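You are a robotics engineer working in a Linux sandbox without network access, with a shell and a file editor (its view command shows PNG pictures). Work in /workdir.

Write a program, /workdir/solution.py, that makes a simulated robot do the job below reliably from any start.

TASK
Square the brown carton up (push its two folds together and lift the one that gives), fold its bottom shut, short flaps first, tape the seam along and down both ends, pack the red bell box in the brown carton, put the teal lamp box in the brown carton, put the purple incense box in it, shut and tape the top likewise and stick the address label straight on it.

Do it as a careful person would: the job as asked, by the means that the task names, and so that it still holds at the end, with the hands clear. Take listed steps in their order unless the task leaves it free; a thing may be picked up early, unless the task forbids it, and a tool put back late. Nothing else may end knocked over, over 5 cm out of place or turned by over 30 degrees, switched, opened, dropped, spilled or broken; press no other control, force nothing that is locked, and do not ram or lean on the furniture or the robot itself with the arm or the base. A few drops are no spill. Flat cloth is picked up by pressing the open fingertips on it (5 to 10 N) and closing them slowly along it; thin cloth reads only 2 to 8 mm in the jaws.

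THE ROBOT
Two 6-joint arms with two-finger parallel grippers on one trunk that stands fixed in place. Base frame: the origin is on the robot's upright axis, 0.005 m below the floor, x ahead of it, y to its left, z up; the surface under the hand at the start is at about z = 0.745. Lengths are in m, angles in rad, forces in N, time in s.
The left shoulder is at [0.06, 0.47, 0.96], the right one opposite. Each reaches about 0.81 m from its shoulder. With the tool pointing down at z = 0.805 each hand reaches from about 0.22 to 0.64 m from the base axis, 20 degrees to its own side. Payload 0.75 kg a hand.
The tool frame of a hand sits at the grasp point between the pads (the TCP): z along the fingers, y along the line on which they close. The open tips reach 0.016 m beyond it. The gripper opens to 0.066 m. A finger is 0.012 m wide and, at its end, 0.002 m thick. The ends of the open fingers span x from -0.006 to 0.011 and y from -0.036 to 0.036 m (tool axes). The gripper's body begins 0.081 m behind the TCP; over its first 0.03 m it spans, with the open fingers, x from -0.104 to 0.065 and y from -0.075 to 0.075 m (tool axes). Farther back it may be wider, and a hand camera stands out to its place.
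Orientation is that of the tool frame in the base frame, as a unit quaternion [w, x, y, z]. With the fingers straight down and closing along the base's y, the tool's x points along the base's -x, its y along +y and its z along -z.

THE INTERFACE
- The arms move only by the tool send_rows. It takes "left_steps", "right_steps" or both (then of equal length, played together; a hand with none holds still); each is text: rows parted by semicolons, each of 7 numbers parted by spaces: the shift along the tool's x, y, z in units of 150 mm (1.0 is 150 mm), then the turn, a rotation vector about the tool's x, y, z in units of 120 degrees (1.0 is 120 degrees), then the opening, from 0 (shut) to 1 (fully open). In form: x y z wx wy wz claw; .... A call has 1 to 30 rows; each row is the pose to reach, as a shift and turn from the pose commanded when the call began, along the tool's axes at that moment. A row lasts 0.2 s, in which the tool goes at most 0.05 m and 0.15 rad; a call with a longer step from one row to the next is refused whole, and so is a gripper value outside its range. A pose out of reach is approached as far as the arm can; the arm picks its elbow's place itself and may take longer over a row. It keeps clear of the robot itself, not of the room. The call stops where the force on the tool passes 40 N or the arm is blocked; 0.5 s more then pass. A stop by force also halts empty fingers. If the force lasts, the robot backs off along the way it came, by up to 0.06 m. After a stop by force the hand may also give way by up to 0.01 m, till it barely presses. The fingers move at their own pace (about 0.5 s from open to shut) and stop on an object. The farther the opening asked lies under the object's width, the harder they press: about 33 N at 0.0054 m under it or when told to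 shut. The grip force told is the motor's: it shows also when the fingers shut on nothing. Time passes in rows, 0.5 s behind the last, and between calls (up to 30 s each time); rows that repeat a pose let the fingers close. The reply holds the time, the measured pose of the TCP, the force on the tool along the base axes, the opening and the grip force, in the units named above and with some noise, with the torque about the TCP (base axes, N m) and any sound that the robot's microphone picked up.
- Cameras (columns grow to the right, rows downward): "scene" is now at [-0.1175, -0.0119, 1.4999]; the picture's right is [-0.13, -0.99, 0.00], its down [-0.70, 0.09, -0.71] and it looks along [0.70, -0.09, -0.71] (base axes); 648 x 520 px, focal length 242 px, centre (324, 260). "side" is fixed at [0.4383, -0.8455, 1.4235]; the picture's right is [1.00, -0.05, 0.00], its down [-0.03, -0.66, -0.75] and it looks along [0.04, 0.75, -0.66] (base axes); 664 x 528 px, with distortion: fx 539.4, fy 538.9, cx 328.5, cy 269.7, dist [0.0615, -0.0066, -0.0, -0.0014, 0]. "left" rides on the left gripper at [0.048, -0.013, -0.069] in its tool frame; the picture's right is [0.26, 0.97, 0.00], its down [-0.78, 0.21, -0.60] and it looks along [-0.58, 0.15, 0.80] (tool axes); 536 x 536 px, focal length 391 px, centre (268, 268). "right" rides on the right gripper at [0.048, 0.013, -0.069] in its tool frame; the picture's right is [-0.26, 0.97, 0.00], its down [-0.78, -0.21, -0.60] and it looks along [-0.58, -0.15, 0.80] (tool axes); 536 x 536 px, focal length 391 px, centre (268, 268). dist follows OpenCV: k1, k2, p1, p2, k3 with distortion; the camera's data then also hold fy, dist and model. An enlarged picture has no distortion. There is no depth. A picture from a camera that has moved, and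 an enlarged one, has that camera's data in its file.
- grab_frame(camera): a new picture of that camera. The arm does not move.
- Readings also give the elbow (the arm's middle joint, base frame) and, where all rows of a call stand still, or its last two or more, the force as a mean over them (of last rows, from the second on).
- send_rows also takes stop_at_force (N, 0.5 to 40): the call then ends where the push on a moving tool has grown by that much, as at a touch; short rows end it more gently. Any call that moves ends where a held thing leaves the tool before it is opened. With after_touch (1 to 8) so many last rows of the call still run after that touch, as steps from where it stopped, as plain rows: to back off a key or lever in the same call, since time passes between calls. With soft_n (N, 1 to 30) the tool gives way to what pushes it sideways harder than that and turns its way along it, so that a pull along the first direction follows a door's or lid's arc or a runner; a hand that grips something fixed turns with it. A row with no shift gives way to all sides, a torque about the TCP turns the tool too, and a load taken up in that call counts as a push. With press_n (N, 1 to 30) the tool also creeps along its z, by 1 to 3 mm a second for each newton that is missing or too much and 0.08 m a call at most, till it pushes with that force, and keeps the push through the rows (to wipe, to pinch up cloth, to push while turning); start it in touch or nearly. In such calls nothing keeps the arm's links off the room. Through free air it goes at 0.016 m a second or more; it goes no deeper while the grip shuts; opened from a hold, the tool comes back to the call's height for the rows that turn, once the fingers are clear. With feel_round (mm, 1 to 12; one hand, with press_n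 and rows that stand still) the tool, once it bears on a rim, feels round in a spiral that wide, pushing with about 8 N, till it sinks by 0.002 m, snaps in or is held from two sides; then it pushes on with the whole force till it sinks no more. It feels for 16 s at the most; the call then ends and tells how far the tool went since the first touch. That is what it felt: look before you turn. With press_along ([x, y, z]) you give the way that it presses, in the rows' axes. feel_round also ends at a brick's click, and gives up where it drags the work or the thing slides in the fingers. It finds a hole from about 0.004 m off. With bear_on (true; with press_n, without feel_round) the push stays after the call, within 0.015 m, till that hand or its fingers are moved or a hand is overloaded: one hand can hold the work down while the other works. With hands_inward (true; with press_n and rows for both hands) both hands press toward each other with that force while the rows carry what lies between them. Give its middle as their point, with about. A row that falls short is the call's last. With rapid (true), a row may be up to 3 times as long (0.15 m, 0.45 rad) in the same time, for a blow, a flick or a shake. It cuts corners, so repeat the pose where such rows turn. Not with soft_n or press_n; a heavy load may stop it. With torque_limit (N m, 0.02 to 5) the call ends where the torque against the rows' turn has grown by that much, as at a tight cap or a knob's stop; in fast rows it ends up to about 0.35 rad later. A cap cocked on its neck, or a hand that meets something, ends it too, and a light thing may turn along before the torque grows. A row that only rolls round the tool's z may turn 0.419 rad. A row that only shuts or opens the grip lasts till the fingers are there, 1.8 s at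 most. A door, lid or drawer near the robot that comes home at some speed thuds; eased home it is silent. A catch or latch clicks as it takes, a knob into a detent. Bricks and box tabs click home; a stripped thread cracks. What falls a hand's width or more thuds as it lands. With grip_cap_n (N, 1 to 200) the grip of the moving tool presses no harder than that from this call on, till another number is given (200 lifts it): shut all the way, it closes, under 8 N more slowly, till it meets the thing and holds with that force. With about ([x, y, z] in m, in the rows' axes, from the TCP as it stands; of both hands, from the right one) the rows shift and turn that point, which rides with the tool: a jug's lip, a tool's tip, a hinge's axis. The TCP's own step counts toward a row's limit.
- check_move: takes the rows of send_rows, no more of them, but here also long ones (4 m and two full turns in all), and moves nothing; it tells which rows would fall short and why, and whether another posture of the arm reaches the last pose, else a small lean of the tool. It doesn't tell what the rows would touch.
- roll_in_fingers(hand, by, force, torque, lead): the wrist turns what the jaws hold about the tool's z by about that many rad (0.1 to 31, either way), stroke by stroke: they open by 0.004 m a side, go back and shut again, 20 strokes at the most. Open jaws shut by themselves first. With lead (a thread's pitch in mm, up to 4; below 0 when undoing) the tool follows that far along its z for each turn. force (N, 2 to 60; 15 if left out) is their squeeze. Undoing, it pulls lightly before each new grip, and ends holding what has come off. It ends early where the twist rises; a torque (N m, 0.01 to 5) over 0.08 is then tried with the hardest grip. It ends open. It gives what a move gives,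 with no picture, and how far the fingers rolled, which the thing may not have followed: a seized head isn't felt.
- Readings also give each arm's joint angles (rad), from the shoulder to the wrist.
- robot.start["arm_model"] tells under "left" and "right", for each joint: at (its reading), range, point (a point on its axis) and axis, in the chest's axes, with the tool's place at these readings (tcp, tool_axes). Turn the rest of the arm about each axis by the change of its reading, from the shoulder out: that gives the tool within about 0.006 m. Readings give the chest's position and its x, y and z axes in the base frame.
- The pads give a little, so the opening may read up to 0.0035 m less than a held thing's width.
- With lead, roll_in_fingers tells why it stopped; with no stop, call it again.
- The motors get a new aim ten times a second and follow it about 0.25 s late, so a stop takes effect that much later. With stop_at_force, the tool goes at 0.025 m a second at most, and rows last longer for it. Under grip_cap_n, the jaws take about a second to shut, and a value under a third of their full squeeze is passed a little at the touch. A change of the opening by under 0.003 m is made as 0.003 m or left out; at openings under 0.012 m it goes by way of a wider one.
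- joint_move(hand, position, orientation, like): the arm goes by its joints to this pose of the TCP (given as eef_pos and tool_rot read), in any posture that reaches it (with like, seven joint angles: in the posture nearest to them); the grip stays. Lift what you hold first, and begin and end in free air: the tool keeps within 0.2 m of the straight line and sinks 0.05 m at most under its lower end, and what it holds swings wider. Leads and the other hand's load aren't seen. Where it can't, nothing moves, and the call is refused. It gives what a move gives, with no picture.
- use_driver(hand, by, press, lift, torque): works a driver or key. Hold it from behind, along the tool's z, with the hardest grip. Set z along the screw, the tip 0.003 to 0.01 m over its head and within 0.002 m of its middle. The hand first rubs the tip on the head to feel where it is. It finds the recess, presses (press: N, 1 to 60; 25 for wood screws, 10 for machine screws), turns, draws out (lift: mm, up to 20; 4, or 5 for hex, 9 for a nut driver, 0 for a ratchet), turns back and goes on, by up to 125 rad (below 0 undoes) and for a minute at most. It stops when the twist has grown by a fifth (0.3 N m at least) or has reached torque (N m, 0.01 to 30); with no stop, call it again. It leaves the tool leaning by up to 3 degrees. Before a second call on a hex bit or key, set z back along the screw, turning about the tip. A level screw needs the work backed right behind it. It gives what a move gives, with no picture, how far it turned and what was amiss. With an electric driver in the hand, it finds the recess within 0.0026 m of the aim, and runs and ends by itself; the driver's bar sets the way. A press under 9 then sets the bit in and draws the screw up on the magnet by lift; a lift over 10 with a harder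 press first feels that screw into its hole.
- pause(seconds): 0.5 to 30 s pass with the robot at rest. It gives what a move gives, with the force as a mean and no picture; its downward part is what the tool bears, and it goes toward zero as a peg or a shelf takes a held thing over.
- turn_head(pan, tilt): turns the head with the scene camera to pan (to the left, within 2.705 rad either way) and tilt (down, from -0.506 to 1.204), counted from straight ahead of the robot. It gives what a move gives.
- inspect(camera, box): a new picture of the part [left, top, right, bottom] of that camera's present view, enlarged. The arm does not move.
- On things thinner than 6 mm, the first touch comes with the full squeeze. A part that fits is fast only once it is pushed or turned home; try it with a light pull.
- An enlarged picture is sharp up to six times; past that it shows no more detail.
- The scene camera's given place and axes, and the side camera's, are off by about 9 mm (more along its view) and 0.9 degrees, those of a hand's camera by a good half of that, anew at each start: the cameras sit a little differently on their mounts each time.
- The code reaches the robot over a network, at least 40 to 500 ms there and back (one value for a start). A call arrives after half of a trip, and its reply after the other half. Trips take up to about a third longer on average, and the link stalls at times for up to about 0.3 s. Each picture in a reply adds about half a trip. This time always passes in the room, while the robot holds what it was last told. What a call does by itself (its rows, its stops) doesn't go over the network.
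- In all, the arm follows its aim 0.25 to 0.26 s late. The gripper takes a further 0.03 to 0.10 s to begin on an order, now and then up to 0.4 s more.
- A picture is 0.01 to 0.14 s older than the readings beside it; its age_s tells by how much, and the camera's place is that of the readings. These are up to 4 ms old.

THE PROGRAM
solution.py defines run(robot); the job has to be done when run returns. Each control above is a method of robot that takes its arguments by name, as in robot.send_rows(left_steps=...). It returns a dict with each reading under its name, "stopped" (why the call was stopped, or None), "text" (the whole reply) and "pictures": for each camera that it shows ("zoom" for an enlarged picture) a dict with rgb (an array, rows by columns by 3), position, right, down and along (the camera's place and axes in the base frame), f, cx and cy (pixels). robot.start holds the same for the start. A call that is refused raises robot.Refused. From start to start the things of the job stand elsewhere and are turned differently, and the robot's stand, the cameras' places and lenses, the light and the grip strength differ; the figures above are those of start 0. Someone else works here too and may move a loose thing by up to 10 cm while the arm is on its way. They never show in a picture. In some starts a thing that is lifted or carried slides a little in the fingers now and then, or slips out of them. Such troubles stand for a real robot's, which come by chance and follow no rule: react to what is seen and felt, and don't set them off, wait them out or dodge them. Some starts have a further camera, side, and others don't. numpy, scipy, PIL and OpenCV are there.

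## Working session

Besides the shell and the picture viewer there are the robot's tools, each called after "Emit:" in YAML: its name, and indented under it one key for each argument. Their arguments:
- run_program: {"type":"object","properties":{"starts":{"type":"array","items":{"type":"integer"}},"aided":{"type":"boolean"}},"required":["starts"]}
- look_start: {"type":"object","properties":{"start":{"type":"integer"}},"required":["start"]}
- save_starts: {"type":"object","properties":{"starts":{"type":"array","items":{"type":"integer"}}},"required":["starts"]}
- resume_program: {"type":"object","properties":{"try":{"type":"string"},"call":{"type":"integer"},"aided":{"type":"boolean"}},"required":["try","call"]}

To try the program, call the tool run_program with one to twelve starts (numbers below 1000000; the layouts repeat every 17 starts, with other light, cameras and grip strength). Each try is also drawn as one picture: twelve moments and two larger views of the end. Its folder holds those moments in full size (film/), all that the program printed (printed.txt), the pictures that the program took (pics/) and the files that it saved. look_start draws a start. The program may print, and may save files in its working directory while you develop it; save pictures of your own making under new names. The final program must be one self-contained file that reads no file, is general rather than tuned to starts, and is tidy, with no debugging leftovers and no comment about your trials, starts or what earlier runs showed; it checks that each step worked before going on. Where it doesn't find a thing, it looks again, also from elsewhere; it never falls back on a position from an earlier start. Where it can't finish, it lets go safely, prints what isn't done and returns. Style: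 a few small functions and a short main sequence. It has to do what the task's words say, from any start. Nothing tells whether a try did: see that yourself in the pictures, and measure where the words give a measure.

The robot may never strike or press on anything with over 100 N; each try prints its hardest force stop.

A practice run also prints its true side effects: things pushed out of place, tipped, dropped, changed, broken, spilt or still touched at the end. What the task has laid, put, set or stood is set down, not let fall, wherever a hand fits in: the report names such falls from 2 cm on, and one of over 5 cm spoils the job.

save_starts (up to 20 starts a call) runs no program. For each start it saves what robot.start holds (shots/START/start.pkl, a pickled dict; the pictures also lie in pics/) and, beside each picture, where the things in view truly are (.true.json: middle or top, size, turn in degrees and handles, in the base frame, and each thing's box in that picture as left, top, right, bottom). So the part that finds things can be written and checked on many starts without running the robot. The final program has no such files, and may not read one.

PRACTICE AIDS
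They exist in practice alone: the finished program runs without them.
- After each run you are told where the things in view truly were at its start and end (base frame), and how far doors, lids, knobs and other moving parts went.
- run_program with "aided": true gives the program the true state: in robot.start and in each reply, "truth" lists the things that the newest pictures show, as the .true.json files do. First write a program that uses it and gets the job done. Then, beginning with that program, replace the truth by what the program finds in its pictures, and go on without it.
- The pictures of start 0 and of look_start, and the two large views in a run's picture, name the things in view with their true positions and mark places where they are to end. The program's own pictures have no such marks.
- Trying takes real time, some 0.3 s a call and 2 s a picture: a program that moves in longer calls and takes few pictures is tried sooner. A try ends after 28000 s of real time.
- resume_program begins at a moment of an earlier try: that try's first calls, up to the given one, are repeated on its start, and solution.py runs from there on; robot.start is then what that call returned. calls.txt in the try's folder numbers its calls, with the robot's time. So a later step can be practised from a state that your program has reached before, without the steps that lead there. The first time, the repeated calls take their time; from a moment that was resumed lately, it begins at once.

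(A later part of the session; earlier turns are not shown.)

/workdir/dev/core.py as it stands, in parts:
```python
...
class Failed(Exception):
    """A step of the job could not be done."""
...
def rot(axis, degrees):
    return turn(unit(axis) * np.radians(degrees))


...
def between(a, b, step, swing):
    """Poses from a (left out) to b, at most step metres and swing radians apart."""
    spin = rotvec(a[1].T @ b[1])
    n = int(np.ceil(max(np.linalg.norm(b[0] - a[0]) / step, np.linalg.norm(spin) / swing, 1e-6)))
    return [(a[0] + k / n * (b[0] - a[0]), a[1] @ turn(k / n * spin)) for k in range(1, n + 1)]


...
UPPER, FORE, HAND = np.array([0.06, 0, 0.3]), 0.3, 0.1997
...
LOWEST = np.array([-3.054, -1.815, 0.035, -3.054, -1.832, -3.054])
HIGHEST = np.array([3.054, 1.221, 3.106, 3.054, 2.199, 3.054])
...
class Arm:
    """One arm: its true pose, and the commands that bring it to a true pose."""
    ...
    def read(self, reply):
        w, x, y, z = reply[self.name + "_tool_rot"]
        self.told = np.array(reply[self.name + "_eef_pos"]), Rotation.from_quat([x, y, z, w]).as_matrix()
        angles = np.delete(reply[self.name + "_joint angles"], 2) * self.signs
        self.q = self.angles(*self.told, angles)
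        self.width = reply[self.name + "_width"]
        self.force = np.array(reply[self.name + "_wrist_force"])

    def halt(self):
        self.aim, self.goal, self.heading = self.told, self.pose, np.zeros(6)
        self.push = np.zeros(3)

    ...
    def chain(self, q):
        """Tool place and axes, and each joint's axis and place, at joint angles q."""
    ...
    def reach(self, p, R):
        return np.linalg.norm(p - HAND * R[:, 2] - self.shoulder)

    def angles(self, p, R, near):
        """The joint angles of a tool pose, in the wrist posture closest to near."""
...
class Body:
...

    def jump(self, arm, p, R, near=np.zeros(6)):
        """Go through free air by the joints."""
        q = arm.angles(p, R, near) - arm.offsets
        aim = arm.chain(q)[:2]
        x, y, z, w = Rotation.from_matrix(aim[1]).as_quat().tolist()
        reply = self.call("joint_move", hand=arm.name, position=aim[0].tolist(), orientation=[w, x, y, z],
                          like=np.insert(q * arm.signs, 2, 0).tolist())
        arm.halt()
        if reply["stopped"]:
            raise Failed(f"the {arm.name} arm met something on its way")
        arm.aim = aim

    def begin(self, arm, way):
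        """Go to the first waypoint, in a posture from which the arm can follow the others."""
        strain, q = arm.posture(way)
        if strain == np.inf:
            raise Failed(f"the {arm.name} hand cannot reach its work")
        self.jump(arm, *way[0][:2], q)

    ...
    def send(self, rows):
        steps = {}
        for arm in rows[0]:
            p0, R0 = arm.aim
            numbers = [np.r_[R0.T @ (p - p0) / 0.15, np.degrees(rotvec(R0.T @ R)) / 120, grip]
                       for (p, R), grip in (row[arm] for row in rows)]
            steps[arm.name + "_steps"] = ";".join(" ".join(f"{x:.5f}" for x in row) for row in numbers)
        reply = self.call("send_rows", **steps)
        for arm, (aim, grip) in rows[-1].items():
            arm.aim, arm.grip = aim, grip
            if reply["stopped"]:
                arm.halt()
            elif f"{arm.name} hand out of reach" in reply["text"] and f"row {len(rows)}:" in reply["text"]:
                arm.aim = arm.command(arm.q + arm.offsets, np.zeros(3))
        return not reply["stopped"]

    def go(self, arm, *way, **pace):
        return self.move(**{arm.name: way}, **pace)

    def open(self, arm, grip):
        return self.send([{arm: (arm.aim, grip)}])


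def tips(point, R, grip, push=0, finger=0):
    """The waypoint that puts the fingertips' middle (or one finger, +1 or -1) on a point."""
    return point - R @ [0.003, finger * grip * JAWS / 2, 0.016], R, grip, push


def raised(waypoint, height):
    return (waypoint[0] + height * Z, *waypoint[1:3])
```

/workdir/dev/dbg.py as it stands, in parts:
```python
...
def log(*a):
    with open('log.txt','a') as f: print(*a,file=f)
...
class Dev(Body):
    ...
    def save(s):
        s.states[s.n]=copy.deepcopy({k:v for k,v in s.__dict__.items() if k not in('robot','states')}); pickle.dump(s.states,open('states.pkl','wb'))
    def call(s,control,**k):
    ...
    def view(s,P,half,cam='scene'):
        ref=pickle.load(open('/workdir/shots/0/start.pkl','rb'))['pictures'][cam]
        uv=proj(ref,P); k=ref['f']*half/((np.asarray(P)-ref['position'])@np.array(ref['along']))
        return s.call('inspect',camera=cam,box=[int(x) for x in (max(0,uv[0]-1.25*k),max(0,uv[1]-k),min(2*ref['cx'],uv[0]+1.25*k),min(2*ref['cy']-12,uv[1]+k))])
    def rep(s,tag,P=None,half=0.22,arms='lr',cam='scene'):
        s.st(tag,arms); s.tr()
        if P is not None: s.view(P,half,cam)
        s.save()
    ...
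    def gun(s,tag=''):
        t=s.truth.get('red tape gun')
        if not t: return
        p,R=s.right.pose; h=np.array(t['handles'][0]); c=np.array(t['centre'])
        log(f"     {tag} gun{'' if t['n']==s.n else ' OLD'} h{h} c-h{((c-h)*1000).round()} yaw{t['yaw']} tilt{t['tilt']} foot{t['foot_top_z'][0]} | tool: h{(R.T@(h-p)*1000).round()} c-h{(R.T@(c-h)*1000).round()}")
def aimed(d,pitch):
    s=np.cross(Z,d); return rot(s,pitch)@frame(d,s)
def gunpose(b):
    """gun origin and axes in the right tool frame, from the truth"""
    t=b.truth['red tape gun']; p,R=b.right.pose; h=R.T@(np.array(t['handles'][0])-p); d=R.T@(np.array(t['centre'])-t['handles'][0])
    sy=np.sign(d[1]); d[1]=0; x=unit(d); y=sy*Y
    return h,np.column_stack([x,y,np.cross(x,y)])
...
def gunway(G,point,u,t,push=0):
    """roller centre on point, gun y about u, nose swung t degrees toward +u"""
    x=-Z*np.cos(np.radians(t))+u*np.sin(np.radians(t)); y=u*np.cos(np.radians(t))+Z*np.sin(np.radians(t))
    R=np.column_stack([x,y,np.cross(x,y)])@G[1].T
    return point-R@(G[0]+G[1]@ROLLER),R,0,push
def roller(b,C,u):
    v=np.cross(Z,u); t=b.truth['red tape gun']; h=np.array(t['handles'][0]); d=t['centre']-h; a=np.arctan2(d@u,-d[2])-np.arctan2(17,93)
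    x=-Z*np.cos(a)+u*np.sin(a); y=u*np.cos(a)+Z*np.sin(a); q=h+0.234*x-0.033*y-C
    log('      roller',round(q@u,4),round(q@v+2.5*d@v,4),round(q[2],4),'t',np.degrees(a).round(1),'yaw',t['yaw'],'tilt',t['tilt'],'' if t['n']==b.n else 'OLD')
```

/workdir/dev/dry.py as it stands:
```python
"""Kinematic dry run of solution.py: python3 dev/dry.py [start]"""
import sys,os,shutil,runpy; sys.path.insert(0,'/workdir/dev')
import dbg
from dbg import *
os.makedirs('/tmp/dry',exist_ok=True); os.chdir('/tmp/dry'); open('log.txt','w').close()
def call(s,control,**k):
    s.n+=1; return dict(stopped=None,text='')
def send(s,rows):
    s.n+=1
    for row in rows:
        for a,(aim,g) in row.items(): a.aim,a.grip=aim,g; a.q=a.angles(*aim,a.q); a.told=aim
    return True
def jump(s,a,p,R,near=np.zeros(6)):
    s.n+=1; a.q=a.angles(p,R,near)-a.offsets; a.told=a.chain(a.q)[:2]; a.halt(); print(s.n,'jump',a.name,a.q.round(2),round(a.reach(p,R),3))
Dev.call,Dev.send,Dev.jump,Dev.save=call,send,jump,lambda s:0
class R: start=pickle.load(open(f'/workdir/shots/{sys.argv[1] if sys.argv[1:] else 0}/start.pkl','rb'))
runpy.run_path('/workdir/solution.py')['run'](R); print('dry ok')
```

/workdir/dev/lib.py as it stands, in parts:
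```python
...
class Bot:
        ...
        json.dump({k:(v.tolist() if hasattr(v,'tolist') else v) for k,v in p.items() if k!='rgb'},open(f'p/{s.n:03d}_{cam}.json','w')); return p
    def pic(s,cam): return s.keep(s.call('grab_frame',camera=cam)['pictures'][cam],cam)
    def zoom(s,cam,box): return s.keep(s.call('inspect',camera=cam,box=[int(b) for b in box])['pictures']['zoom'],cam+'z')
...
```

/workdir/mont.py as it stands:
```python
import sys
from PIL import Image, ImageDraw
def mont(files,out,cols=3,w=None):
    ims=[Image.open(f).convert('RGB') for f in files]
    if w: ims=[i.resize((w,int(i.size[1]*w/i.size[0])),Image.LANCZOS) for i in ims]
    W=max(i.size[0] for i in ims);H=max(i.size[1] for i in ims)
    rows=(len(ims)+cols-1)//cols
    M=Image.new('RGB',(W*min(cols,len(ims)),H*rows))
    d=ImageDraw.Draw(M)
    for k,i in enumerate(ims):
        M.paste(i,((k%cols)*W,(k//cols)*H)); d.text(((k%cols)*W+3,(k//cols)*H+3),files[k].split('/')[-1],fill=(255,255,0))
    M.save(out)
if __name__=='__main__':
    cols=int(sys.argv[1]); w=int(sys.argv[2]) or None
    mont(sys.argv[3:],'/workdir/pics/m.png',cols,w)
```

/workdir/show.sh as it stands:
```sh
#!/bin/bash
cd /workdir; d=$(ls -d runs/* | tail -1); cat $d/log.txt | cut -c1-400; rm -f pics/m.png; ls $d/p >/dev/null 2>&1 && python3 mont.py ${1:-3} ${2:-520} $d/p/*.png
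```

```bash
cd /workdir && python3 - <<'EOF'
import sys,pickle,glob,json; sys.path.insert(0,'dev')
from dbg import *
L={}
for s in range(17):
    T={}
    for f in glob.glob(f'shots/{s}/pics/*.true.json'):
        for t in json.load(open(f))['things']: T[t['name']]=t
    L[s]=T
print('st  flatmid(x,y) yaw | tableyaw zt | rel flat mid (depth,left): board  gunboard gunhandle gunyaw | label xy, purple xy')
for s,T in sorted(L.items()):
    c=T['brown carton']; u=rot(Z,c['yaw'])@X; m=np.array(c['centre'])+0.085*u
    B=T.get('order board'); gb=T.get('tape gun board'); yaw=(B or gb or c)['yaw']+90;R=rot(Z,yaw)
    f=lambda p:((np.array(p)-m)@R)[:2].round(3).tolist()
    g=T.get('red tape gun'); la=T.get('address label'); pu=T.get('purple incense box')
    print(s,m[:2].round(3),c['yaw']+90,'|',yaw,c['foot_top_z'][0],'|',B and f(B['centre']),gb and f(gb['centre']),g and f(g['handles'][0]),g and g['yaw'],g and g['handles'][0][:2],'|',la and la['centre'][:2],pu and pu['centre'][:2])
print(L[1].keys())
EOF
```

```text
st  flatmid(x,y) yaw | tableyaw zt | rel flat mid (depth,left): board  gunboard gunhandle gunyaw | label xy, purple xy
0 [ 0.423 -0.216] 8.0 | 8.0 0.745 | [0.02, 0.35] None None None None | [0.3, 0.12] [0.522, 0.151]
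1 [ 0.409 -0.184] -5.0 | -5.0 0.745 | None None None None None | [0.378, 0.19] [0.603, 0.174]
2 [ 0.498 -0.214] 5.0 | 9.0 0.745 | [0.026, 0.36] None None None None | [0.374, 0.131] [0.596, 0.167]
3 [ 0.45  -0.168] 7.0 | 7.0 0.749 | None None None None None | [0.384, 0.188] [0.609, 0.172]
4 [ 0.438 -0.217] 10.0 | 3.0 0.737 | [0.024, 0.372] None None None None | [0.348, 0.15] [0.572, 0.163]
5 [ 0.423 -0.16 ] 11.0 | 11.0 0.75 | None None None None None | [0.306, 0.164] [0.531, 0.178]
6 [ 0.43  -0.189] -4.0 | -7.0 0.737 | [0.037, 0.326] None None None None | [0.411, 0.141] [0.635, 0.115]
7 [ 0.412 -0.156] 10.0 | 10.0 0.744 | None None None None None | [0.33, 0.166] [0.552, 0.202]
8 [ 0.449 -0.223] 4.0 | 4.0 0.737 | None None [-0.112, -0.357] 4.0 [0.362, -0.587] | [0.351, 0.121] [0.576, 0.136]
9 [ 0.409 -0.184] -7.0 | -12.0 0.738 | [0.066, 0.355] None None None None | [0.454, 0.169] [0.674, 0.121]
10 [ 0.425 -0.229] 21.0 | 2.0 0.745 | [0.025, 0.359] None None None None | [0.343, 0.127] [0.568, 0.133]
11 [ 0.38  -0.201] -24.0 | -13.0 0.748 | None [0.048, -0.337] [-0.066, -0.35] -14.0 [0.237, -0.527] | [0.402, 0.139] [0.62, 0.085]
12 [ 0.384 -0.302] -1.0 | -9.0 0.732 | [0.016, 0.391] None None None None | [0.367, 0.098] [0.589, 0.061]
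13 [ 0.415 -0.265] -1.0 | 1.0 0.73 | [0.005, 0.351] None None None None | [0.318, 0.085] [0.543, 0.088]
14 [ 0.432 -0.204] -12.0 | -12.0 0.74 | [0.021, 0.35] None None None None | [0.433, 0.154] [0.653, 0.106]
15 [ 0.474 -0.249] 2.0 | 2.0 0.732 | None None None None None | [0.386, 0.098] [0.611, 0.106]
16 [ 0.327 -0.275] -4.0 | -4.0 0.739 | None None [-0.036, -0.396] 0.0 [0.264, -0.667] | [0.32, 0.082] [0.544, 0.065]
dict_keys(['brown carton', 'red bell box', 'brown carton inside', 'teal lamp box', 'purple incense box', 'address label', 'brown carton front bottom flap', 'brown carton left bottom flap', 'brown carton left wall', 'brown carton back bottom flap', 'label feeder', 'brown carton back wall', 'brown carton right bottom flap', 'brown carton right wall', 'brown carton left top flap', 'brown carton front top flap'])
```

```bash
cd /workdir && cat > /tmp/f1.py <<'EOF'
import sys,pickle; sys.path.insert(0,'/workdir/dev')
from dbg import *
st=pickle.load(open('/workdir/shots/0/start.pkl','rb')); r=Arm('right',st)
def G_(p,up,gx):
    # gun axes in tool frame; hand pitched down by p when gun hangs
    s=1 if up else -1
    x=np.array([s*np.cos(np.radians(p)),0,np.sin(np.radians(p))]); y=-s*Y
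    return -gx*x,np.column_stack([x,y,np.cross(x,y)])
for up in (1,0):
  for p in (10,25,40,55):
    print('lump up' if up else 'lump down',p)
    for az in (-30,-45,-60,-75):
        u=rot(Z,az)@X; o=f'  az{az}: '
        for C in ((.38,-.10),(.47,-.10),(.38,-.2),(.47,-.2)):
            best=[]
            for z in (.93,.85):
                c=np.r_[C,z]; G=G_(p,up,0.02); E=c+.136*u; F=c-.136*u
                way=[gunway(G,q,u,t) for q,t in ((E+.03*u-.05*Z,-58),(E+.02*Z,-58),(E+.02*Z,-8),(F+.02*Z,-8),(F+.02*Z,58),(F-.05*Z,58),(F-.05*Z-.03*u,58))]
                poses=[pp for a,b in zip(way,way[1:]) for pp in between(a,b,.02,.1)]
                res=[]
                for near in (np.zeros(6),np.array([0,0,0,3,-1,0.]),np.array([0,0,0,-3,-1,0.]),np.array([0,0,0,2,1,0.]),np.array([0,0,0,-2,1,0.])):
                    Q=[r.angles(*poses[0],near)]
                    for pp in poses: Q.append(r.angles(*pp,Q[-1]))
                    Q=np.array(Q); res.append((min((Q-LOWEST).min(),(HIGHEST-Q).min(),np.abs(Q[:,4]).min())))
                R=[r.reach(*pp) for pp in poses]
                best.append((max(res),min(R),max(R),min((pp[0]-HAND*pp[1][:,2])[0] for pp in poses)))
            b=np.array(best); o+=f'[{b[:,0].min():.2f} r{b[:,1].min():.2f}-{b[:,2].max():.2f} x{b[:,3].min():.2f}] '
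        print(o)
EOF
python3 /tmp/f1.py
```

```text
lump up 10
  az-30: [0.09 r0.32-0.56 x-0.03] [-0.21 r0.35-0.65 x0.06] [0.09 r0.24-0.57 x-0.03] [-0.21 r0.26-0.65 x0.06] 
  az-45: [0.08 r0.33-0.50 x-0.01] [0.06 r0.39-0.55 x0.08] [0.06 r0.27-0.48 x-0.01] [0.10 r0.32-0.56 x0.08] 
  az-60: [0.08 r0.30-0.59 x0.03] [0.06 r0.38-0.59 x0.12] [0.04 r0.26-0.49 x0.03] [0.08 r0.33-0.49 x0.12] 
  az-75: [-0.15 r0.22-0.67 x0.10] [-0.15 r0.31-0.68 x0.19] [0.05 r0.23-0.57 x0.10] [0.08 r0.31-0.59 x0.19] 
lump up 25
  az-30: [-0.05 r0.36-0.60 x-0.06] [-0.17 r0.38-0.69 x0.03] [-0.17 r0.28-0.61 x-0.06] [-0.17 r0.30-0.70 x0.03] 
  az-45: [0.08 r0.37-0.54 x-0.03] [0.06 r0.42-0.59 x0.06] [0.09 r0.31-0.53 x-0.03] [-0.17 r0.35-0.61 x0.06] 
  az-60: [-0.11 r0.34-0.64 x0.02] [-0.11 r0.41-0.64 x0.11] [0.09 r0.31-0.54 x0.02] [0.08 r0.37-0.54 x0.11] 
  az-75: [-0.11 r0.25-0.72 x0.10] [-0.11 r0.34-0.73 x0.19] [-0.11 r0.27-0.62 x0.10] [-0.11 r0.35-0.63 x0.19] 
lump up 40
  az-30: [-0.13 r0.40-0.65 x-0.08] [-0.14 r0.43-0.74 x0.01] [-0.13 r0.33-0.66 x-0.08] [-0.14 r0.35-0.75 x0.01] 
  az-45: [0.21 r0.41-0.59 x-0.04] [-0.13 r0.47-0.64 x0.05] [0.22 r0.36-0.57 x-0.04] [-0.13 r0.40-0.66 x0.05] 
  az-60: [-0.08 r0.39-0.69 x0.03] [-0.08 r0.46-0.69 x0.12] [0.24 r0.36-0.59 x0.03] [0.23 r0.42-0.59 x0.12] 
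  az-75: [-0.09 r0.30-0.77 x0.12] [-0.09 r0.38-0.78 x0.21] [-0.08 r0.32-0.67 x0.12] [-0.08 r0.39-0.68 x0.21] 
lump up 55
  az-30: [-0.11 r0.45-0.70 x-0.08] [-0.11 r0.48-0.79 x0.01] [-0.11 r0.38-0.71 x-0.08] [-0.11 r0.40-0.79 x0.01] 
  az-45: [-0.04 r0.47-0.64 x-0.03] [-0.11 r0.52-0.69 x0.06] [-0.10 r0.41-0.62 x-0.03] [-0.11 r0.45-0.71 x0.06] 
  az-60: [-0.06 r0.44-0.73 x0.05] [-0.06 r0.51-0.74 x0.14] [-0.04 r0.41-0.64 x0.05] [-0.04 r0.47-0.64 x0.14] 
  az-75: [-0.07 r0.35-0.81 x0.15] [-0.07 r0.43-0.83 x0.24] [-0.05 r0.37-0.71 x0.15] [-0.06 r0.45-0.73 x0.24] 
lump down 10
  az-30: [-0.02 r0.32-0.56 x-0.03] [-0.21 r0.35-0.65 x0.06] [0.01 r0.24-0.57 x-0.03] [-0.21 r0.26-0.65 x0.06] 
  az-45: [-0.07 r0.33-0.50 x-0.01] [-0.02 r0.39-0.55 x0.08] [0.02 r0.27-0.48 x-0.01] [0.04 r0.32-0.56 x0.08] 
  az-60: [0.00 r0.30-0.59 x0.03] [-0.07 r0.38-0.59 x0.12] [0.00 r0.26-0.49 x0.03] [-0.02 r0.33-0.49 x0.12] 
  az-75: [-0.15 r0.22-0.67 x0.10] [-0.15 r0.31-0.68 x0.19] [0.05 r0.23-0.57 x0.10] [-0.03 r0.31-0.59 x0.19] 
lump down 25
  az-30: [-0.05 r0.36-0.60 x-0.06] [-0.17 r0.38-0.69 x0.03] [-0.17 r0.28-0.61 x-0.06] [-0.17 r0.30-0.70 x0.03] 
  az-45: [-0.05 r0.37-0.54 x-0.03] [-0.03 r0.42-0.59 x0.06] [0.00 r0.31-0.53 x-0.03] [-0.17 r0.35-0.61 x0.06] 
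  az-60: [-0.11 r0.34-0.64 x0.02] [-0.11 r0.41-0.64 x0.11] [-0.04 r0.31-0.54 x0.02] [-0.00 r0.37-0.54 x0.11] 
  az-75: [-0.11 r0.25-0.72 x0.10] [-0.11 r0.34-0.73 x0.19] [-0.11 r0.27-0.62 x0.10] [-0.11 r0.35-0.63 x0.19] 
lump down 40
  az-30: [-0.13 r0.40-0.65 x-0.08] [-0.14 r0.43-0.74 x0.01] [-0.13 r0.33-0.66 x-0.08] [-0.14 r0.35-0.75 x0.01] 
  az-45: [-0.07 r0.41-0.59 x-0.04] [-0.13 r0.47-0.64 x0.05] [-0.04 r0.36-0.57 x-0.04] [-0.13 r0.40-0.66 x0.05] 
  az-60: [-0.08 r0.39-0.69 x0.03] [-0.08 r0.46-0.69 x0.12] [-0.07 r0.36-0.59 x0.03] [-0.06 r0.42-0.59 x0.12] 
  az-75: [-0.09 r0.30-0.77 x0.12] [-0.09 r0.38-0.78 x0.21] [-0.08 r0.32-0.67 x0.12] [-0.08 r0.39-0.68 x0.21] 
lump down 55
  az-30: [-0.11 r0.45-0.70 x-0.08] [-0.11 r0.48-0.79 x0.01] [-0.11 r0.38-0.71 x-0.08] [-0.11 r0.40-0.79 x0.01] 
  az-45: [-0.08 r0.47-0.64 x-0.03] [-0.11 r0.52-0.69 x0.06] [-0.10 r0.41-0.62 x-0.03] [-0.11 r0.45-0.71 x0.06] 
  az-60: [-0.07 r0.44-0.73 x0.05] [-0.07 r0.51-0.74 x0.14] [-0.07 r0.41-0.64 x0.05] [-0.08 r0.47-0.64 x0.14] 
  az-75: [-0.07 r0.35-0.81 x0.15] [-0.07 r0.43-0.83 x0.24] [-0.08 r0.37-0.71 x0.15] [-0.08 r0.45-0.73 x0.24] 
```

```bash
cd /workdir
cut -c1-250 runs/039_start0/log.txt
cat > solution.py <<'EOF'
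import sys; sys.path.insert(0,'/workdir/dev')
from dbg import *
def run(robot):
    b=Dev(robot,('039_start0',130)); l,r=b.left,b.right
    C=np.array([0.3935,-0.1555,0.934]); u=rot(Z,-45)@X; v=np.cross(Z,u)
    a=rot(Z,8)@X; h=np.array([0.364,-0.585,0.786])
    R=aimed(-a,90); p=h+0.035*a-0.012*Z
    A=[tips(p+0.2*Z,R,0.8),tips(p,R,0.8)]
    b.begin(r,A); b.go(r,*A,step=0.015); b.open(r,0); b.rep('grip'); b.gun(); b.call('grab_frame',camera='right')
    r.weight=4
    b.go(r,tips(p+0.06*Z,R,0),step=0.006)
    b.go(r,tips(p+0.3*Z,R,0),step=0.012); b.rep('lift'); b.gun()
    w=tips(C+0.25*u+0.25*Z,aimed(v,-10),0)
    q0=r.angles(*r.goal,r.q); q1=r.angles(*w[:2],np.zeros(6)); log(q0,q1)
    b.jump(r,*w[:2]); b.rep('up'); b.gun()
    V=C+0.2*u+0.1*Z
    b.call('send_rows',right_steps='0 0 0 0 0 0 0;'*9+'0 0 0 0 0 0 0',grip_cap_n=8); b.rep('loose'); b.gun()
    b.call('send_rows',right_steps='0 0 0 0 0 0 0;'*4+'0 0 0 0 0 0 0',grip_cap_n=200); b.rep('tight'); b.gun()
    b.view(V,0.25,'side'); b.view(V,0.25);  b.call('grab_frame',camera='right'); b.save()
EOF
python3 dev/dry.py; cat /tmp/dry/log.txt | grep -v '^ ' | cut -c1-200
```

```text
[128] free | l [ 0.241 -0.058  0.982] e[0 0 2] a0.4 F[  3 -12  -5] w26.3 r0.38 | r [ 0.409 -0.39   1.018] e[1 0 2] a0.3 F[ 0  1 -8] w9.2 r0.35
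      carton [0.329, -0.214, 0.881] yaw-45.0 tilt90 bbf=38 fbf=40 ftf=1 lbf=89 ltf=1 lw=88 rbf=96 rw=88 
[130] held | l [ 0.337 -0.1    0.95 ] e[2 0 4] a0.9 F[ 1 -1 17] w65.9 r0.47 | r [ 0.409 -0.39   1.018] e[1 0 2] a0.3 F[ 1  1 -9] w9.2 r0.35
      carton [0.329, -0.214, 0.881] yaw-45.0 tilt90 bbf=90 fbf=90 ftf=1 lbf=90 ltf=1 lw=88 rbf=96 rw=88 
[-0.3978 -0.1466  1.9818  0.1504  1.0848 -0.593 ] 0.380370599319907
[-0.3978  0.2606  2.2792  0.3494  0.3974 -0.8464] 0.30631867341159824
[-0.3978 -0.1782  1.6781  0.1345  1.4168 -0.543 ] 0.4473333481869614
[-0.0269  0.0003  1.6541  1.2897  0.818   1.7037] 0.45220558617408524
[134] grip | l [ 0.337 -0.1    0.949] e[2 0 4] a0.9 F[ 1 -1 15] w65.9 r0.47 | r [ 0.39  -0.582  0.793] e[-2 -1 -1] a0.2 F[2 0 5] w21.8 r0.30
      carton [0.329, -0.214, 0.881] yaw-45.0 tilt90 bbf=90 fbf=90 ftf=1 lbf=90 ltf=1 lw=88 rbf=96 
      gun h[ 0.364 -0.587  0.786] c-h[90. 31.  0.] yaw9.0 tilt0 foot0.757 | tool: h[28. -2. -0.] c-h[-90.  18.  24.]
[135] lift | l [ 0.337 -0.1    0.949] e[2 0 4] a0.9 F[ 1 -2 16] w65.9 r0.47 | r [ 0.388 -0.581  0.851] e[-4  0 -4] a0.9 F[  3  -1 -12] w21.8 r0.32
      carton [0.329, -0.214, 0.881] yaw-45.0 tilt90 bbf=90 fbf=90 ftf=1 lbf=90 ltf=1 lw=88 rbf=96 
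      gun h[ 0.365 -0.586  0.851] c-h[ 86.  30. -26.] yaw9.0 tilt16 foot0.755 | tool: h[23. -1. -6.] c-h[-80.  18.  47.]
[136] lift | l [ 0.337 -0.1    0.949] e[2 0 4] a0.9 F[ 0 -1 16] w65.9 r0.47 | r [ 0.391 -0.583  1.087] e[-1 -2 -7] a1.1 F[ -3   1 -12] w21.8 r0.44
      carton [0.329, -0.214, 0.881] yaw-45.0 tilt90 bbf=90 fbf=90 ftf=1 lbf=90 ltf=1 lw=88 rbf=96 
      gun h[ 0.374 -0.589  1.095] c-h[ 75.  29. -52.] yaw9.0 tilt33 foot0.935 | tool: h[ 15.  -3. -12.] c-h[-63.  18.  69.]
131 jump right [-0.29  0.01  1.8  -0.06  1.31  2.7 ] 0.422
137 jump right [-0.01  0.07  1.87 -1.13 -0.99  0.99] 0.407
dry ok
[133] grip | l [ 0.337 -0.1    0.95 ] e[2 0 4] a0.9 F[ 1 -1 17] w65.9 r0.47 | r [ 0.395 -0.58   0.79 ] e[-1  0  0] a0.1 F[ 1  1 -9] w9.2 r0.35
[136] lift | l [ 0.337 -0.1    0.95 ] e[2 0 4] a0.9 F[ 1 -1 17] w65.9 r0.47 | r [ 0.396 -0.581  1.099] e[1 0 9] a1.3 F[ 1  1 -9] w9.2 r0.49
[-0.3181 -0.0173  1.4923 -0.      1.6666  2.6838] [-0.0357  0.0647  1.8672 -1.0646 -0.9686  0.9806]
[137] up | l [ 0.337 -0.1    0.95 ] e[2 0 4] a0.9 F[ 1 -1 17] w65.9 r0.47 | r [ 0.559 -0.344  1.184] e[0 0 0] a0.0 F[ 1  1 -9] w9.2 r0.41
[138] loose | l [ 0.337 -0.1    0.95 ] e[2 0 4] a0.9 F[ 1 -1 17] w65.9 r0.47 | r [ 0.559 -0.344  1.184] e[0 0 0] a0.0 F[ 1  1 -9] w9.2 r0.41
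[139] tight | l [ 0.337 -0.1    0.95 ] e[2 0 4] a0.9 F[ 1 -1 17] w65.9 r0.47 | r [ 0.559 -0.344  1.184] e[0 0 0] a0.0 F[ 1  1 -9] w9.2 r0.41
```

Emit:
resume_program:
  try: "039_start0"
  call: 130
  aided: true

```text
start 0: the program crashed; ended at 364 s after 7 calls; force stops 0; side effects: order gun is still touched; carton back bottom is still touched; carton front bottom is still touched; picture: runs/046_start0/film.png
truly, at the start (base frame, m): brown carton middle [0.411, -0.132, 0.747], turned -82.0 degrees; red bell box middle [0.431, 0.189, 0.794], turned -82.0 degrees; brown carton inside top [0.367, -0.138, 0.833], turned -82.0 degrees; teal lamp box middle [0.445, 0.09, 0.787], turned -82.0 degrees; purple incense box middle [0.522, 0.151, 0.775], turned -82.0 degrees; address label middle [0.3, 0.12, 0.832], turned -82.0 degrees; label feeder middle [0.325, 0.124, 0.794], turned -82.0 degrees; order board middle [0.394, 0.133, 0.751], turned -82.0 degrees; brown carton back bottom flap middle [0.342, -0.313, 0.756], turned to 0.0 degrees (shut 90.0, open 0.0); brown carton front bottom flap middle [0.318, -0.145, 0.747], turned to 0.0 degrees (shut 90.0, open 0.0); brown carton back wall middle [0.435, -0.3, 0.756], turned to 178.0 degrees (shut 90.0, open 0.0); brown carton left bottom flap middle [0.317, -0.11, 0.753], turned to 0.0 degrees (shut 90.0, open 0.0); brown carton left wall middle [0.406, -0.097, 0.753], turned to 2.0 degrees (shut 90.0, open 0.0); brown carton right bottom flap middle [0.351, -0.348, 0.75], turned to -0.0 degrees (shut 90.0, open 0.0); brown carton right wall middle [0.44, -0.335, 0.75], turned to 2.0 degrees (shut 90.0, open 0.0); brown carton left top flap middle [0.495, -0.085, 0.753], turned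 to 0.0 degrees (shut 90.0, open 0.0)
truly, at the end (base frame, m): brown carton middle [0.329, -0.214, 0.881], turned -45.0 degrees; red bell box middle [0.431, 0.189, 0.794], turned -82.0 degrees; brown carton inside top [0.391, -0.153, 0.926], turned -45.0 degrees; teal lamp box middle [0.445, 0.09, 0.787], turned -82.0 degrees; purple incense box middle [0.522, 0.152, 0.775], turned -82.0 degrees; address label middle [0.3, 0.12, 0.832], turned -82.0 degrees; brown carton left bottom flap middle [0.337, -0.101, 0.928], turned to 90.0 degrees (shut 90.0, open 0.0); brown carton left wall middle [0.308, -0.069, 0.881], turned to 87.8 degrees (shut 90.0, open 0.0); brown carton front bottom flap middle [0.36, -0.184, 0.932], turned to 90.3 degrees (shut 90.0, open 0.0); red tape gun middle [0.456, -0.559, 1.062], turned 8.0 degrees; brown carton back bottom flap middle [0.427, -0.127, 0.932], turned to 90.3 degrees (shut 90.0, open 0.0); brown carton back wall middle [0.458, -0.097, 0.881], turned to 92.2 degrees (shut 90.0, open 0.0); brown carton right bottom flap middle [0.45, -0.211, 0.924], turned to 95.7 degrees (shut 90.0, open 0.0); brown carton left top flap middle [0.309, -0.069, 0.791], turned to 1.3 degrees (shut 90.0, open 0.0); brown carton front top flap middle [0.33, -0.213, 0.787], turned to 1.2 degrees (shut 90.0, open 0.0); brown carton back top flap middle [0.458, -0.097, 0.787], turned to 0.0 degrees (shut 90.0, open 0.0)
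truly, parts that move: brown carton back bottom flap turns from 90 (shut) to 0 (open) degrees: 0 at the start, 0 to 90.3 on the way, 90.3 at the end; brown carton front bottom flap turns from 90 (shut) to 0 (open) degrees: 0 at the start, 0 to 90.3 on the way, 90.3 at the end; brown carton back wall turns from 90 (shut) to 0 (open) degrees: 178 at the start, 92.2 to 178 on the way, 92.2 at the end; brown carton left bottom flap turns from 90 (shut) to 0 (open) degrees: 0 at the start, 0 to 105.8 on the way, 90 at the end; brown carton left wall turns from 90 (shut) to 0 (open) degrees: 2 at the start, 2 to 87.8 on the way, 87.8 at the end; brown carton right bottom flap turns from 90 (shut) to 0 (open) degrees: -0 at the start, -0 to 95.9 on the way, 95.7 at the end; brown carton right wall turns from 90 (shut) to 0 (open) degrees: 2 at the start, 2 to 87.8 on the way, 87.8 at the end; brown carton left top flap turns from 90 (shut) to 0 (open) degrees: 0 at the start, 0 to 1.3 on the way, 1.3 at the end
Traceback (most recent call last):
  File "solution.py", line 15, in run
    b.jump(r,*w[:2]); b.rep('up'); b.gun()
    ~~~~~~^^^^^^^^^^
  File "/workdir/dev/core.py", line 185, in jump
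    reply = self.call("joint_move", hand=arm.name, position=aim[0].tolist(), orientation=[w, x, y, z],
  File "/workdir/dev/dbg.py", line 32, in call
    r=Body.call(s,control,**k); s.keep(r)
  File "/workdir/dev/core.py", line 174, in call
    reply = getattr(self.robot, control)(**arguments)
Refused: it found no way there; nothing moved
```

```bash
cd /workdir && ./show.sh 4 440
```

```text
[133] grip | l [ 0.337 -0.1    0.95 ] e[2 0 4] a0.9 F[ 0 -1 15] w65.9 r0.47 | r [ 0.393 -0.582  0.789] e[-2 -1 -1] a0.6 F[ 5 -2  7] w21.8 r0.35
      carton [0.329, -0.214, 0.881] yaw-45.0 tilt90 bbf=90 fbf=90 ftf=1 lbf=90 ltf=1 lw=88 rbf=96 
      gun h[ 0.364 -0.587  0.786] c-h[90. 31.  0.] yaw9.0 tilt0 foot0.757 | tool: h[-30.   2.   3.] c-h[ 93. -19.   0.]
[136] lift | l [ 0.337 -0.1    0.95 ] e[2 0 4] a0.9 F[ 1 -1 16] w65.9 r0.47 | r [ 0.394 -0.582  1.09 ] e[-1 -2  0] a0.5 F[-10   4 -11] w21.8 r0.48
      carton [0.329, -0.214, 0.881] yaw-45.0 tilt90 bbf=90 fbf=90 ftf=1 lbf=90 ltf=1 lw=88 rbf=96 
      gun h[ 0.374 -0.588  1.101] c-h[ 82.  29. -40.] yaw8.0 tilt25 foot0.969 | tool: h[-21.   3. -11.] c-h[ 85. -18.  39.]
[-0.3181 -0.0173  1.4923 -0.      1.6666  2.6838] [-0.0357  0.0647  1.8672 -1.0646 -0.9686  0.9806]
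```

View /workdir/pics/m.png

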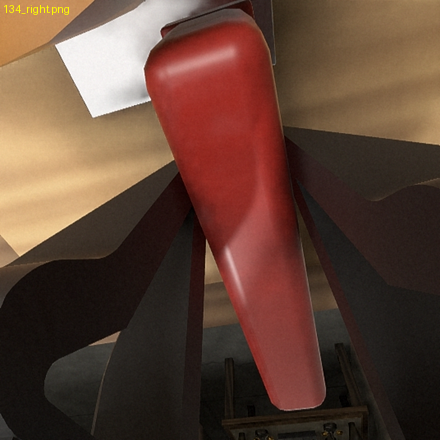

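```bash
cd /workdir && python3 - <<'EOF'
s=open('dev/core.py').read()
old=s[s.index('    def jump(self'):s.index('    def begin(self')]
new='''    def jump(self, arm, p, R, near=np.zeros(6)):
        """Go through free air by the joints."""
        first, last = arm.q, arm.angles(p, R, near) - arm.offsets
        pieces = int(np.abs((last - first) * [1.5, 1.5, 1.5, 0.8, 1, 0]).max() / 1.5) + 1
        for q in np.linspace(first, last, pieces + 1)[1:]:
            aim = arm.chain(q)[:2]
            x, y, z, w = Rotation.from_matrix(aim[1]).as_quat().tolist()
            reply = self.call("joint_move", hand=arm.name, position=aim[0].tolist(), orientation=[w, x, y, z],
                              like=np.insert(q * arm.signs, 2, 0).tolist())
            arm.halt()
            if reply["stopped"]:
                raise Failed(f"the {arm.name} arm met something on its way")
            arm.aim = aim

'''
open('dev/core.py','w').write(s.replace(old,new))
EOF
cat > solution.py <<'EOF'
import sys; sys.path.insert(0,'/workdir/dev')
from dbg import *
def run(robot):
    b=Dev(robot,('046_start0',136)); l,r=b.left,b.right
    C=np.array([0.3935,-0.1555,0.934]); u=rot(Z,-45)@X; v=np.cross(Z,u)
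    w=tips(C+0.25*u+0.25*Z,aimed(v,-10),0)
    b.jump(r,*w[:2]); b.rep('up'); b.gun()
    V=C+0.2*u+0.1*Z
    b.call('send_rows',right_steps='0 0 0 0 0 0 0;'*9+'0 0 0 0 0 0 0',grip_cap_n=8); b.rep('loose'); b.gun()
    b.call('send_rows',right_steps='0 0 0 0 0 0 0;'*4+'0 0 0 0 0 0 0',grip_cap_n=200); b.rep('tight'); b.gun()
    b.call('grab_frame',camera='right')
    G=gunpose(b); V=C
    if not hasattr(robot,'send_rows'): x=rot(Y,10)@X; G=(-0.025*x,np.column_stack([x,-Y,np.cross(x,-Y)]))
    E=C+0.1233*u; F=C-0.1233*u; rr=0.0125
    W=lambda p,t,push=0:gunway(G,p,u,t,push)
    def rep(tag,cam='side'):
        b.rep(tag); roller(b,C,u); b.view(V,0.2,cam)
    def step(w):
        b.go(r,w,step=0.005); roller(b,C,u)
    b.go(r,W(E+0.08*u+0.03*Z,0),W(E+0.04*u-0.055*Z,-58),step=0.015)
    for z in np.arange(-0.055,0.021,0.008): step(W(E+rr*u+z*Z,-58,-5*u))
    b.go(r,W(E+0.005*u+0.022*Z,-10),W(E-0.005*u+0.02*Z,-10),step=0.01)
    for x in np.arange(0.118,0.0,-0.009): step(W(C+rr*Z+x*u,-8,-9*Z))
    rep('half')
    R=aimed(rot(Z,-85)@X,30); H=C-0.06*u+0.068*v
    b.go(l,raised(l.goal,0.04),tips(H+0.04*Z,R,1)); b.open(l,0); b.go(l,tips(H+0.004*Z,R,0,-12*Z),step=0.008); rep('side hold')
    for x in np.arange(-0.01,-0.121,-0.011): step(W(C+rr*Z+x*u,-8,-9*Z))
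    rep('end')
    b.go(r,W(F+0.018*Z,0),W(F+0.018*Z-0.01*u,30),W(F+0.008*Z-0.02*u,58),step=0.01); rep('turned')
    for z in np.arange(-0.0,-0.061,-0.01): step(W(F-rr*u+z*Z,58,5*u))
    rep('down')
    b.go(r,W(F-0.04*u-0.06*Z,45),W(F-0.1*u-0.04*Z,20),W(F-0.1*u+0.05*Z,0),step=0.01); rep('cut')
    b.view(V,0.2); b.save()
EOF
python3 dev/dry.py
```

```text
137 jump right [-0.01  0.07  1.87 -1.13 -0.99  0.99] 0.407
dry ok
```

Emit:
resume_program:
  try: "046_start0"
  call: 136
  aided: true

```text
start 0: the program crashed; ended at 367 s after 2 calls; force stops 0; side effects: order gun is still touched; carton back bottom is still touched; carton front bottom is still touched; picture: runs/047_start0/film.png
truly, at the start (base frame, m): brown carton middle [0.411, -0.132, 0.747], turned -82.0 degrees; red bell box middle [0.431, 0.189, 0.794], turned -82.0 degrees; brown carton inside top [0.367, -0.138, 0.833], turned -82.0 degrees; teal lamp box middle [0.445, 0.09, 0.787], turned -82.0 degrees; purple incense box middle [0.522, 0.151, 0.775], turned -82.0 degrees; address label middle [0.3, 0.12, 0.832], turned -82.0 degrees; label feeder middle [0.325, 0.124, 0.794], turned -82.0 degrees; order board middle [0.394, 0.133, 0.751], turned -82.0 degrees; brown carton back bottom flap middle [0.342, -0.313, 0.756], turned to 0.0 degrees (shut 90.0, open 0.0); brown carton front bottom flap middle [0.318, -0.145, 0.747], turned to 0.0 degrees (shut 90.0, open 0.0); brown carton back wall middle [0.435, -0.3, 0.756], turned to 178.0 degrees (shut 90.0, open 0.0); brown carton left bottom flap middle [0.317, -0.11, 0.753], turned to 0.0 degrees (shut 90.0, open 0.0); brown carton left wall middle [0.406, -0.097, 0.753], turned to 2.0 degrees (shut 90.0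, open 0.0); brown carton right bottom flap middle [0.351, -0.348, 0.75], turned to -0.0 degrees (shut 90.0, open 0.0); brown carton right wall middle [0.44, -0.335, 0.75], turned to 2.0 degrees (shut 90.0, open 0.0); brown carton left top flap middle [0.495, -0.085, 0.753], turned to 0.0 degrees (shut 90.0, open 0.0)
truly, at the end (base frame, m): brown carton middle [0.329, -0.214, 0.881], turned -45.0 degrees; red bell box middle [0.431, 0.189, 0.794], turned -82.0 degrees; brown carton inside top [0.391, -0.153, 0.926], turned -45.0 degrees; teal lamp box middle [0.445, 0.09, 0.787], turned -82.0 degrees; purple incense box middle [0.522, 0.152, 0.775], turned -82.0 degrees; address label middle [0.3, 0.12, 0.832], turned -82.0 degrees; brown carton left bottom flap middle [0.337, -0.101, 0.928], turned to 90.0 degrees (shut 90.0, open 0.0); brown carton left wall middle [0.308, -0.069, 0.881], turned to 87.7 degrees (shut 90.0, open 0.0); brown carton front bottom flap middle [0.36, -0.184, 0.932], turned to 90.3 degrees (shut 90.0, open 0.0); red tape gun middle [0.625, -0.56, 1.053], turned 53.0 degrees; brown carton back bottom flap middle [0.427, -0.127, 0.932], turned to 90.3 degrees (shut 90.0, open 0.0); brown carton back wall middle [0.458, -0.097, 0.881], turned to 92.3 degrees (shut 90.0, open 0.0); brown carton right bottom flap middle [0.45, -0.211, 0.924], turned to 95.7 degrees (shut 90.0, open 0.0); brown carton left top flap middle [0.309, -0.069, 0.791], turned to 1.3 degrees (shut 90.0, open 0.0); brown carton front top flap middle [0.33, -0.213, 0.787], turned to 1.2 degrees (shut 90.0, open 0.0); brown carton right wall middle [0.479, -0.242, 0.881], turned to 87.7 degrees (shut 90.0, open 0.0)
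truly, parts that move: brown carton back bottom flap turns from 90 (shut) to 0 (open) degrees: 0 at the start, 0 to 90.3 on the way, 90.3 at the end; brown carton front bottom flap turns from 90 (shut) to 0 (open) degrees: 0 at the start, 0 to 90.3 on the way, 90.3 at the end; brown carton back wall turns from 90 (shut) to 0 (open) degrees: 178 at the start, 92.2 to 178 on the way, 92.3 at the end; brown carton left bottom flap turns from 90 (shut) to 0 (open) degrees: 0 at the start, 0 to 90 on the way, 90 at the end; brown carton left wall turns from 90 (shut) to 0 (open) degrees: 2 at the start, 2 to 87.8 on the way, 87.7 at the end; brown carton right bottom flap turns from 90 (shut) to 0 (open) degrees: -0 at the start, -0 to 95.7 on the way, 95.7 at the end; brown carton right wall turns from 90 (shut) to 0 (open) degrees: 2 at the start, 2 to 87.8 on the way, 87.7 at the end; brown carton left top flap turns from 90 (shut) to 0 (open) degrees: 0 at the start, 0 to 1.3 on the way, 1.3 at the end
Traceback (most recent call last):
  File "solution.py", line 7, in run
    b.jump(r,*w[:2]); b.rep('up'); b.gun()
    ~~~~~~^^^^^^^^^^
  File "/workdir/dev/core.py", line 187, in jump
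    reply = self.call("joint_move", hand=arm.name, position=aim[0].tolist(), orientation=[w, x, y, z],
  File "/workdir/dev/dbg.py", line 32, in call
    r=Body.call(s,control,**k); s.keep(r)
  File "/workdir/dev/core.py", line 174, in call
    reply = getattr(self.robot, control)(**arguments)
Refused: it found no way there; nothing moved
```

```bash
cd /workdir && ./show.sh 4 480 | sed 's/yaw [-0-9.]* tilt.*//'
```

```text
cat: runs/047_start0/log.txt: No such file or directory
```

View /workdir/pics/m.png

```text
The path /workdir/pics/m.png does not exist. Please provide a valid path.
```

```bash
cd /workdir && python3 - <<'EOF'
s=open('solution.py').read()
s=s.replace("b.jump(r,*w[:2]); b.rep('up'); b.gun()","""q0=r.angles(*r.goal,r.q); q1=r.angles(*w[:2],np.zeros(6))
    b.go(r,*[r.chain(q)[:2] for q in np.linspace(q0,q1,28)[1:]],step=0.04,swing=0.14); log(r.q,q1)
    b.rep('up'); b.gun()""")
open('solution.py','w').write(s)
EOF
python3 dev/dry.py
```

```text
dry ok
```

Emit:
resume_program:
  try: "046_start0"
  call: 136
  aided: true

```text
start 0: the program ran to its end; ended at 455 s after 60 calls; force stops 0; side effects: order gun is still touched; carton back bottom is still touched; picture: runs/048_start0/film.png
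truly, at the start (base frame, m): brown carton middle [0.411, -0.132, 0.747], turned -82.0 degrees; red bell box middle [0.431, 0.189, 0.794], turned -82.0 degrees; brown carton inside top [0.367, -0.138, 0.833], turned -82.0 degrees; teal lamp box middle [0.445, 0.09, 0.787], turned -82.0 degrees; purple incense box middle [0.522, 0.151, 0.775], turned -82.0 degrees; address label middle [0.3, 0.12, 0.832], turned -82.0 degrees; label feeder middle [0.325, 0.124, 0.794], turned -82.0 degrees; order board middle [0.394, 0.133, 0.751], turned -82.0 degrees; brown carton back bottom flap middle [0.342, -0.313, 0.756], turned to 0.0 degrees (shut 90.0, open 0.0); brown carton front bottom flap middle [0.318, -0.145, 0.747], turned to 0.0 degrees (shut 90.0, open 0.0); brown carton back wall middle [0.435, -0.3, 0.756], turned to 178.0 degrees (shut 90.0, open 0.0); brown carton left bottom flap middle [0.317, -0.11, 0.753], turned to 0.0 degrees (shut 90.0, open 0.0); brown carton left wall middle [0.406, -0.097, 0.753], turned to 2.0 degrees (shut 90.0, open 0.0); brown carton right bottom flap middle [0.351, -0.348, 0.75], turned to -0.0 degrees (shut 90.0, open 0.0); brown carton right wall middle [0.44, -0.335, 0.75], turned to 2.0 degrees (shut 90.0, open 0.0); brown carton left top flap middle [0.495, -0.085, 0.753], turned to 0.0 degrees (shut 90.0, open 0.0)
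truly, at the end (base frame, m): brown carton middle [0.329, -0.214, 0.881], turned -45.0 degrees; red bell box middle [0.431, 0.189, 0.794], turned -82.0 degrees; brown carton inside top [0.391, -0.153, 0.926], turned -45.0 degrees; teal lamp box middle [0.445, 0.09, 0.787], turned -82.0 degrees; purple incense box middle [0.522, 0.152, 0.775], turned -82.0 degrees; address label middle [0.3, 0.12, 0.832], turned -82.0 degrees; brown carton back bottom flap middle [0.427, -0.127, 0.932], turned to 90.3 degrees (shut 90.0, open 0.0); brown carton left bottom flap middle [0.337, -0.1, 0.928], turned to 90.0 degrees (shut 90.0, open 0.0); red tape gun middle [0.269, -0.035, 1.128], turned 124.0 degrees; brown carton back wall middle [0.458, -0.097, 0.881], turned to 92.3 degrees (shut 90.0, open 0.0); brown carton left wall middle [0.308, -0.069, 0.881], turned to 87.7 degrees (shut 90.0, open 0.0); brown carton front bottom flap middle [0.36, -0.184, 0.932], turned to 90.2 degrees (shut 90.0, open 0.0); brown carton right bottom flap middle [0.45, -0.211, 0.924], turned to 95.7 degrees (shut 90.0, open 0.0); brown carton left top flap middle [0.309, -0.069, 0.791], turned to 1.3 degrees (shut 90.0, open 0.0); brown carton right wall middle [0.479, -0.242, 0.881], turned to 87.7 degrees (shut 90.0, open 0.0); brown carton front top flap middle [0.33, -0.213, 0.787], turned to 1.2 degrees (shut 90.0, open 0.0)
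truly, parts that move: brown carton back bottom flap turns from 90 (shut) to 0 (open) degrees: 0 at the start, 0 to 90.3 on the way, 90.3 at the end; brown carton front bottom flap turns from 90 (shut) to 0 (open) degrees: 0 at the start, 0 to 90.3 on the way, 90.2 at the end; brown carton back wall turns from 90 (shut) to 0 (open) degrees: 178 at the start, 92.2 to 178 on the way, 92.3 at the end; brown carton left bottom flap turns from 90 (shut) to 0 (open) degrees: 0 at the start, 0 to 90 on the way, 90 at the end; brown carton left wall turns from 90 (shut) to 0 (open) degrees: 2 at the start, 2 to 87.8 on the way, 87.7 at the end; brown carton right bottom flap turns from 90 (shut) to 0 (open) degrees: -0 at the start, -0 to 95.7 on the way, 95.7 at the end; brown carton right wall turns from 90 (shut) to 0 (open) degrees: 2 at the start, 2 to 87.8 on the way, 87.7 at the end; brown carton left top flap turns from 90 (shut) to 0 (open) degrees: 0 at the start, 0 to 1.3 on the way, 1.3 at the end
```

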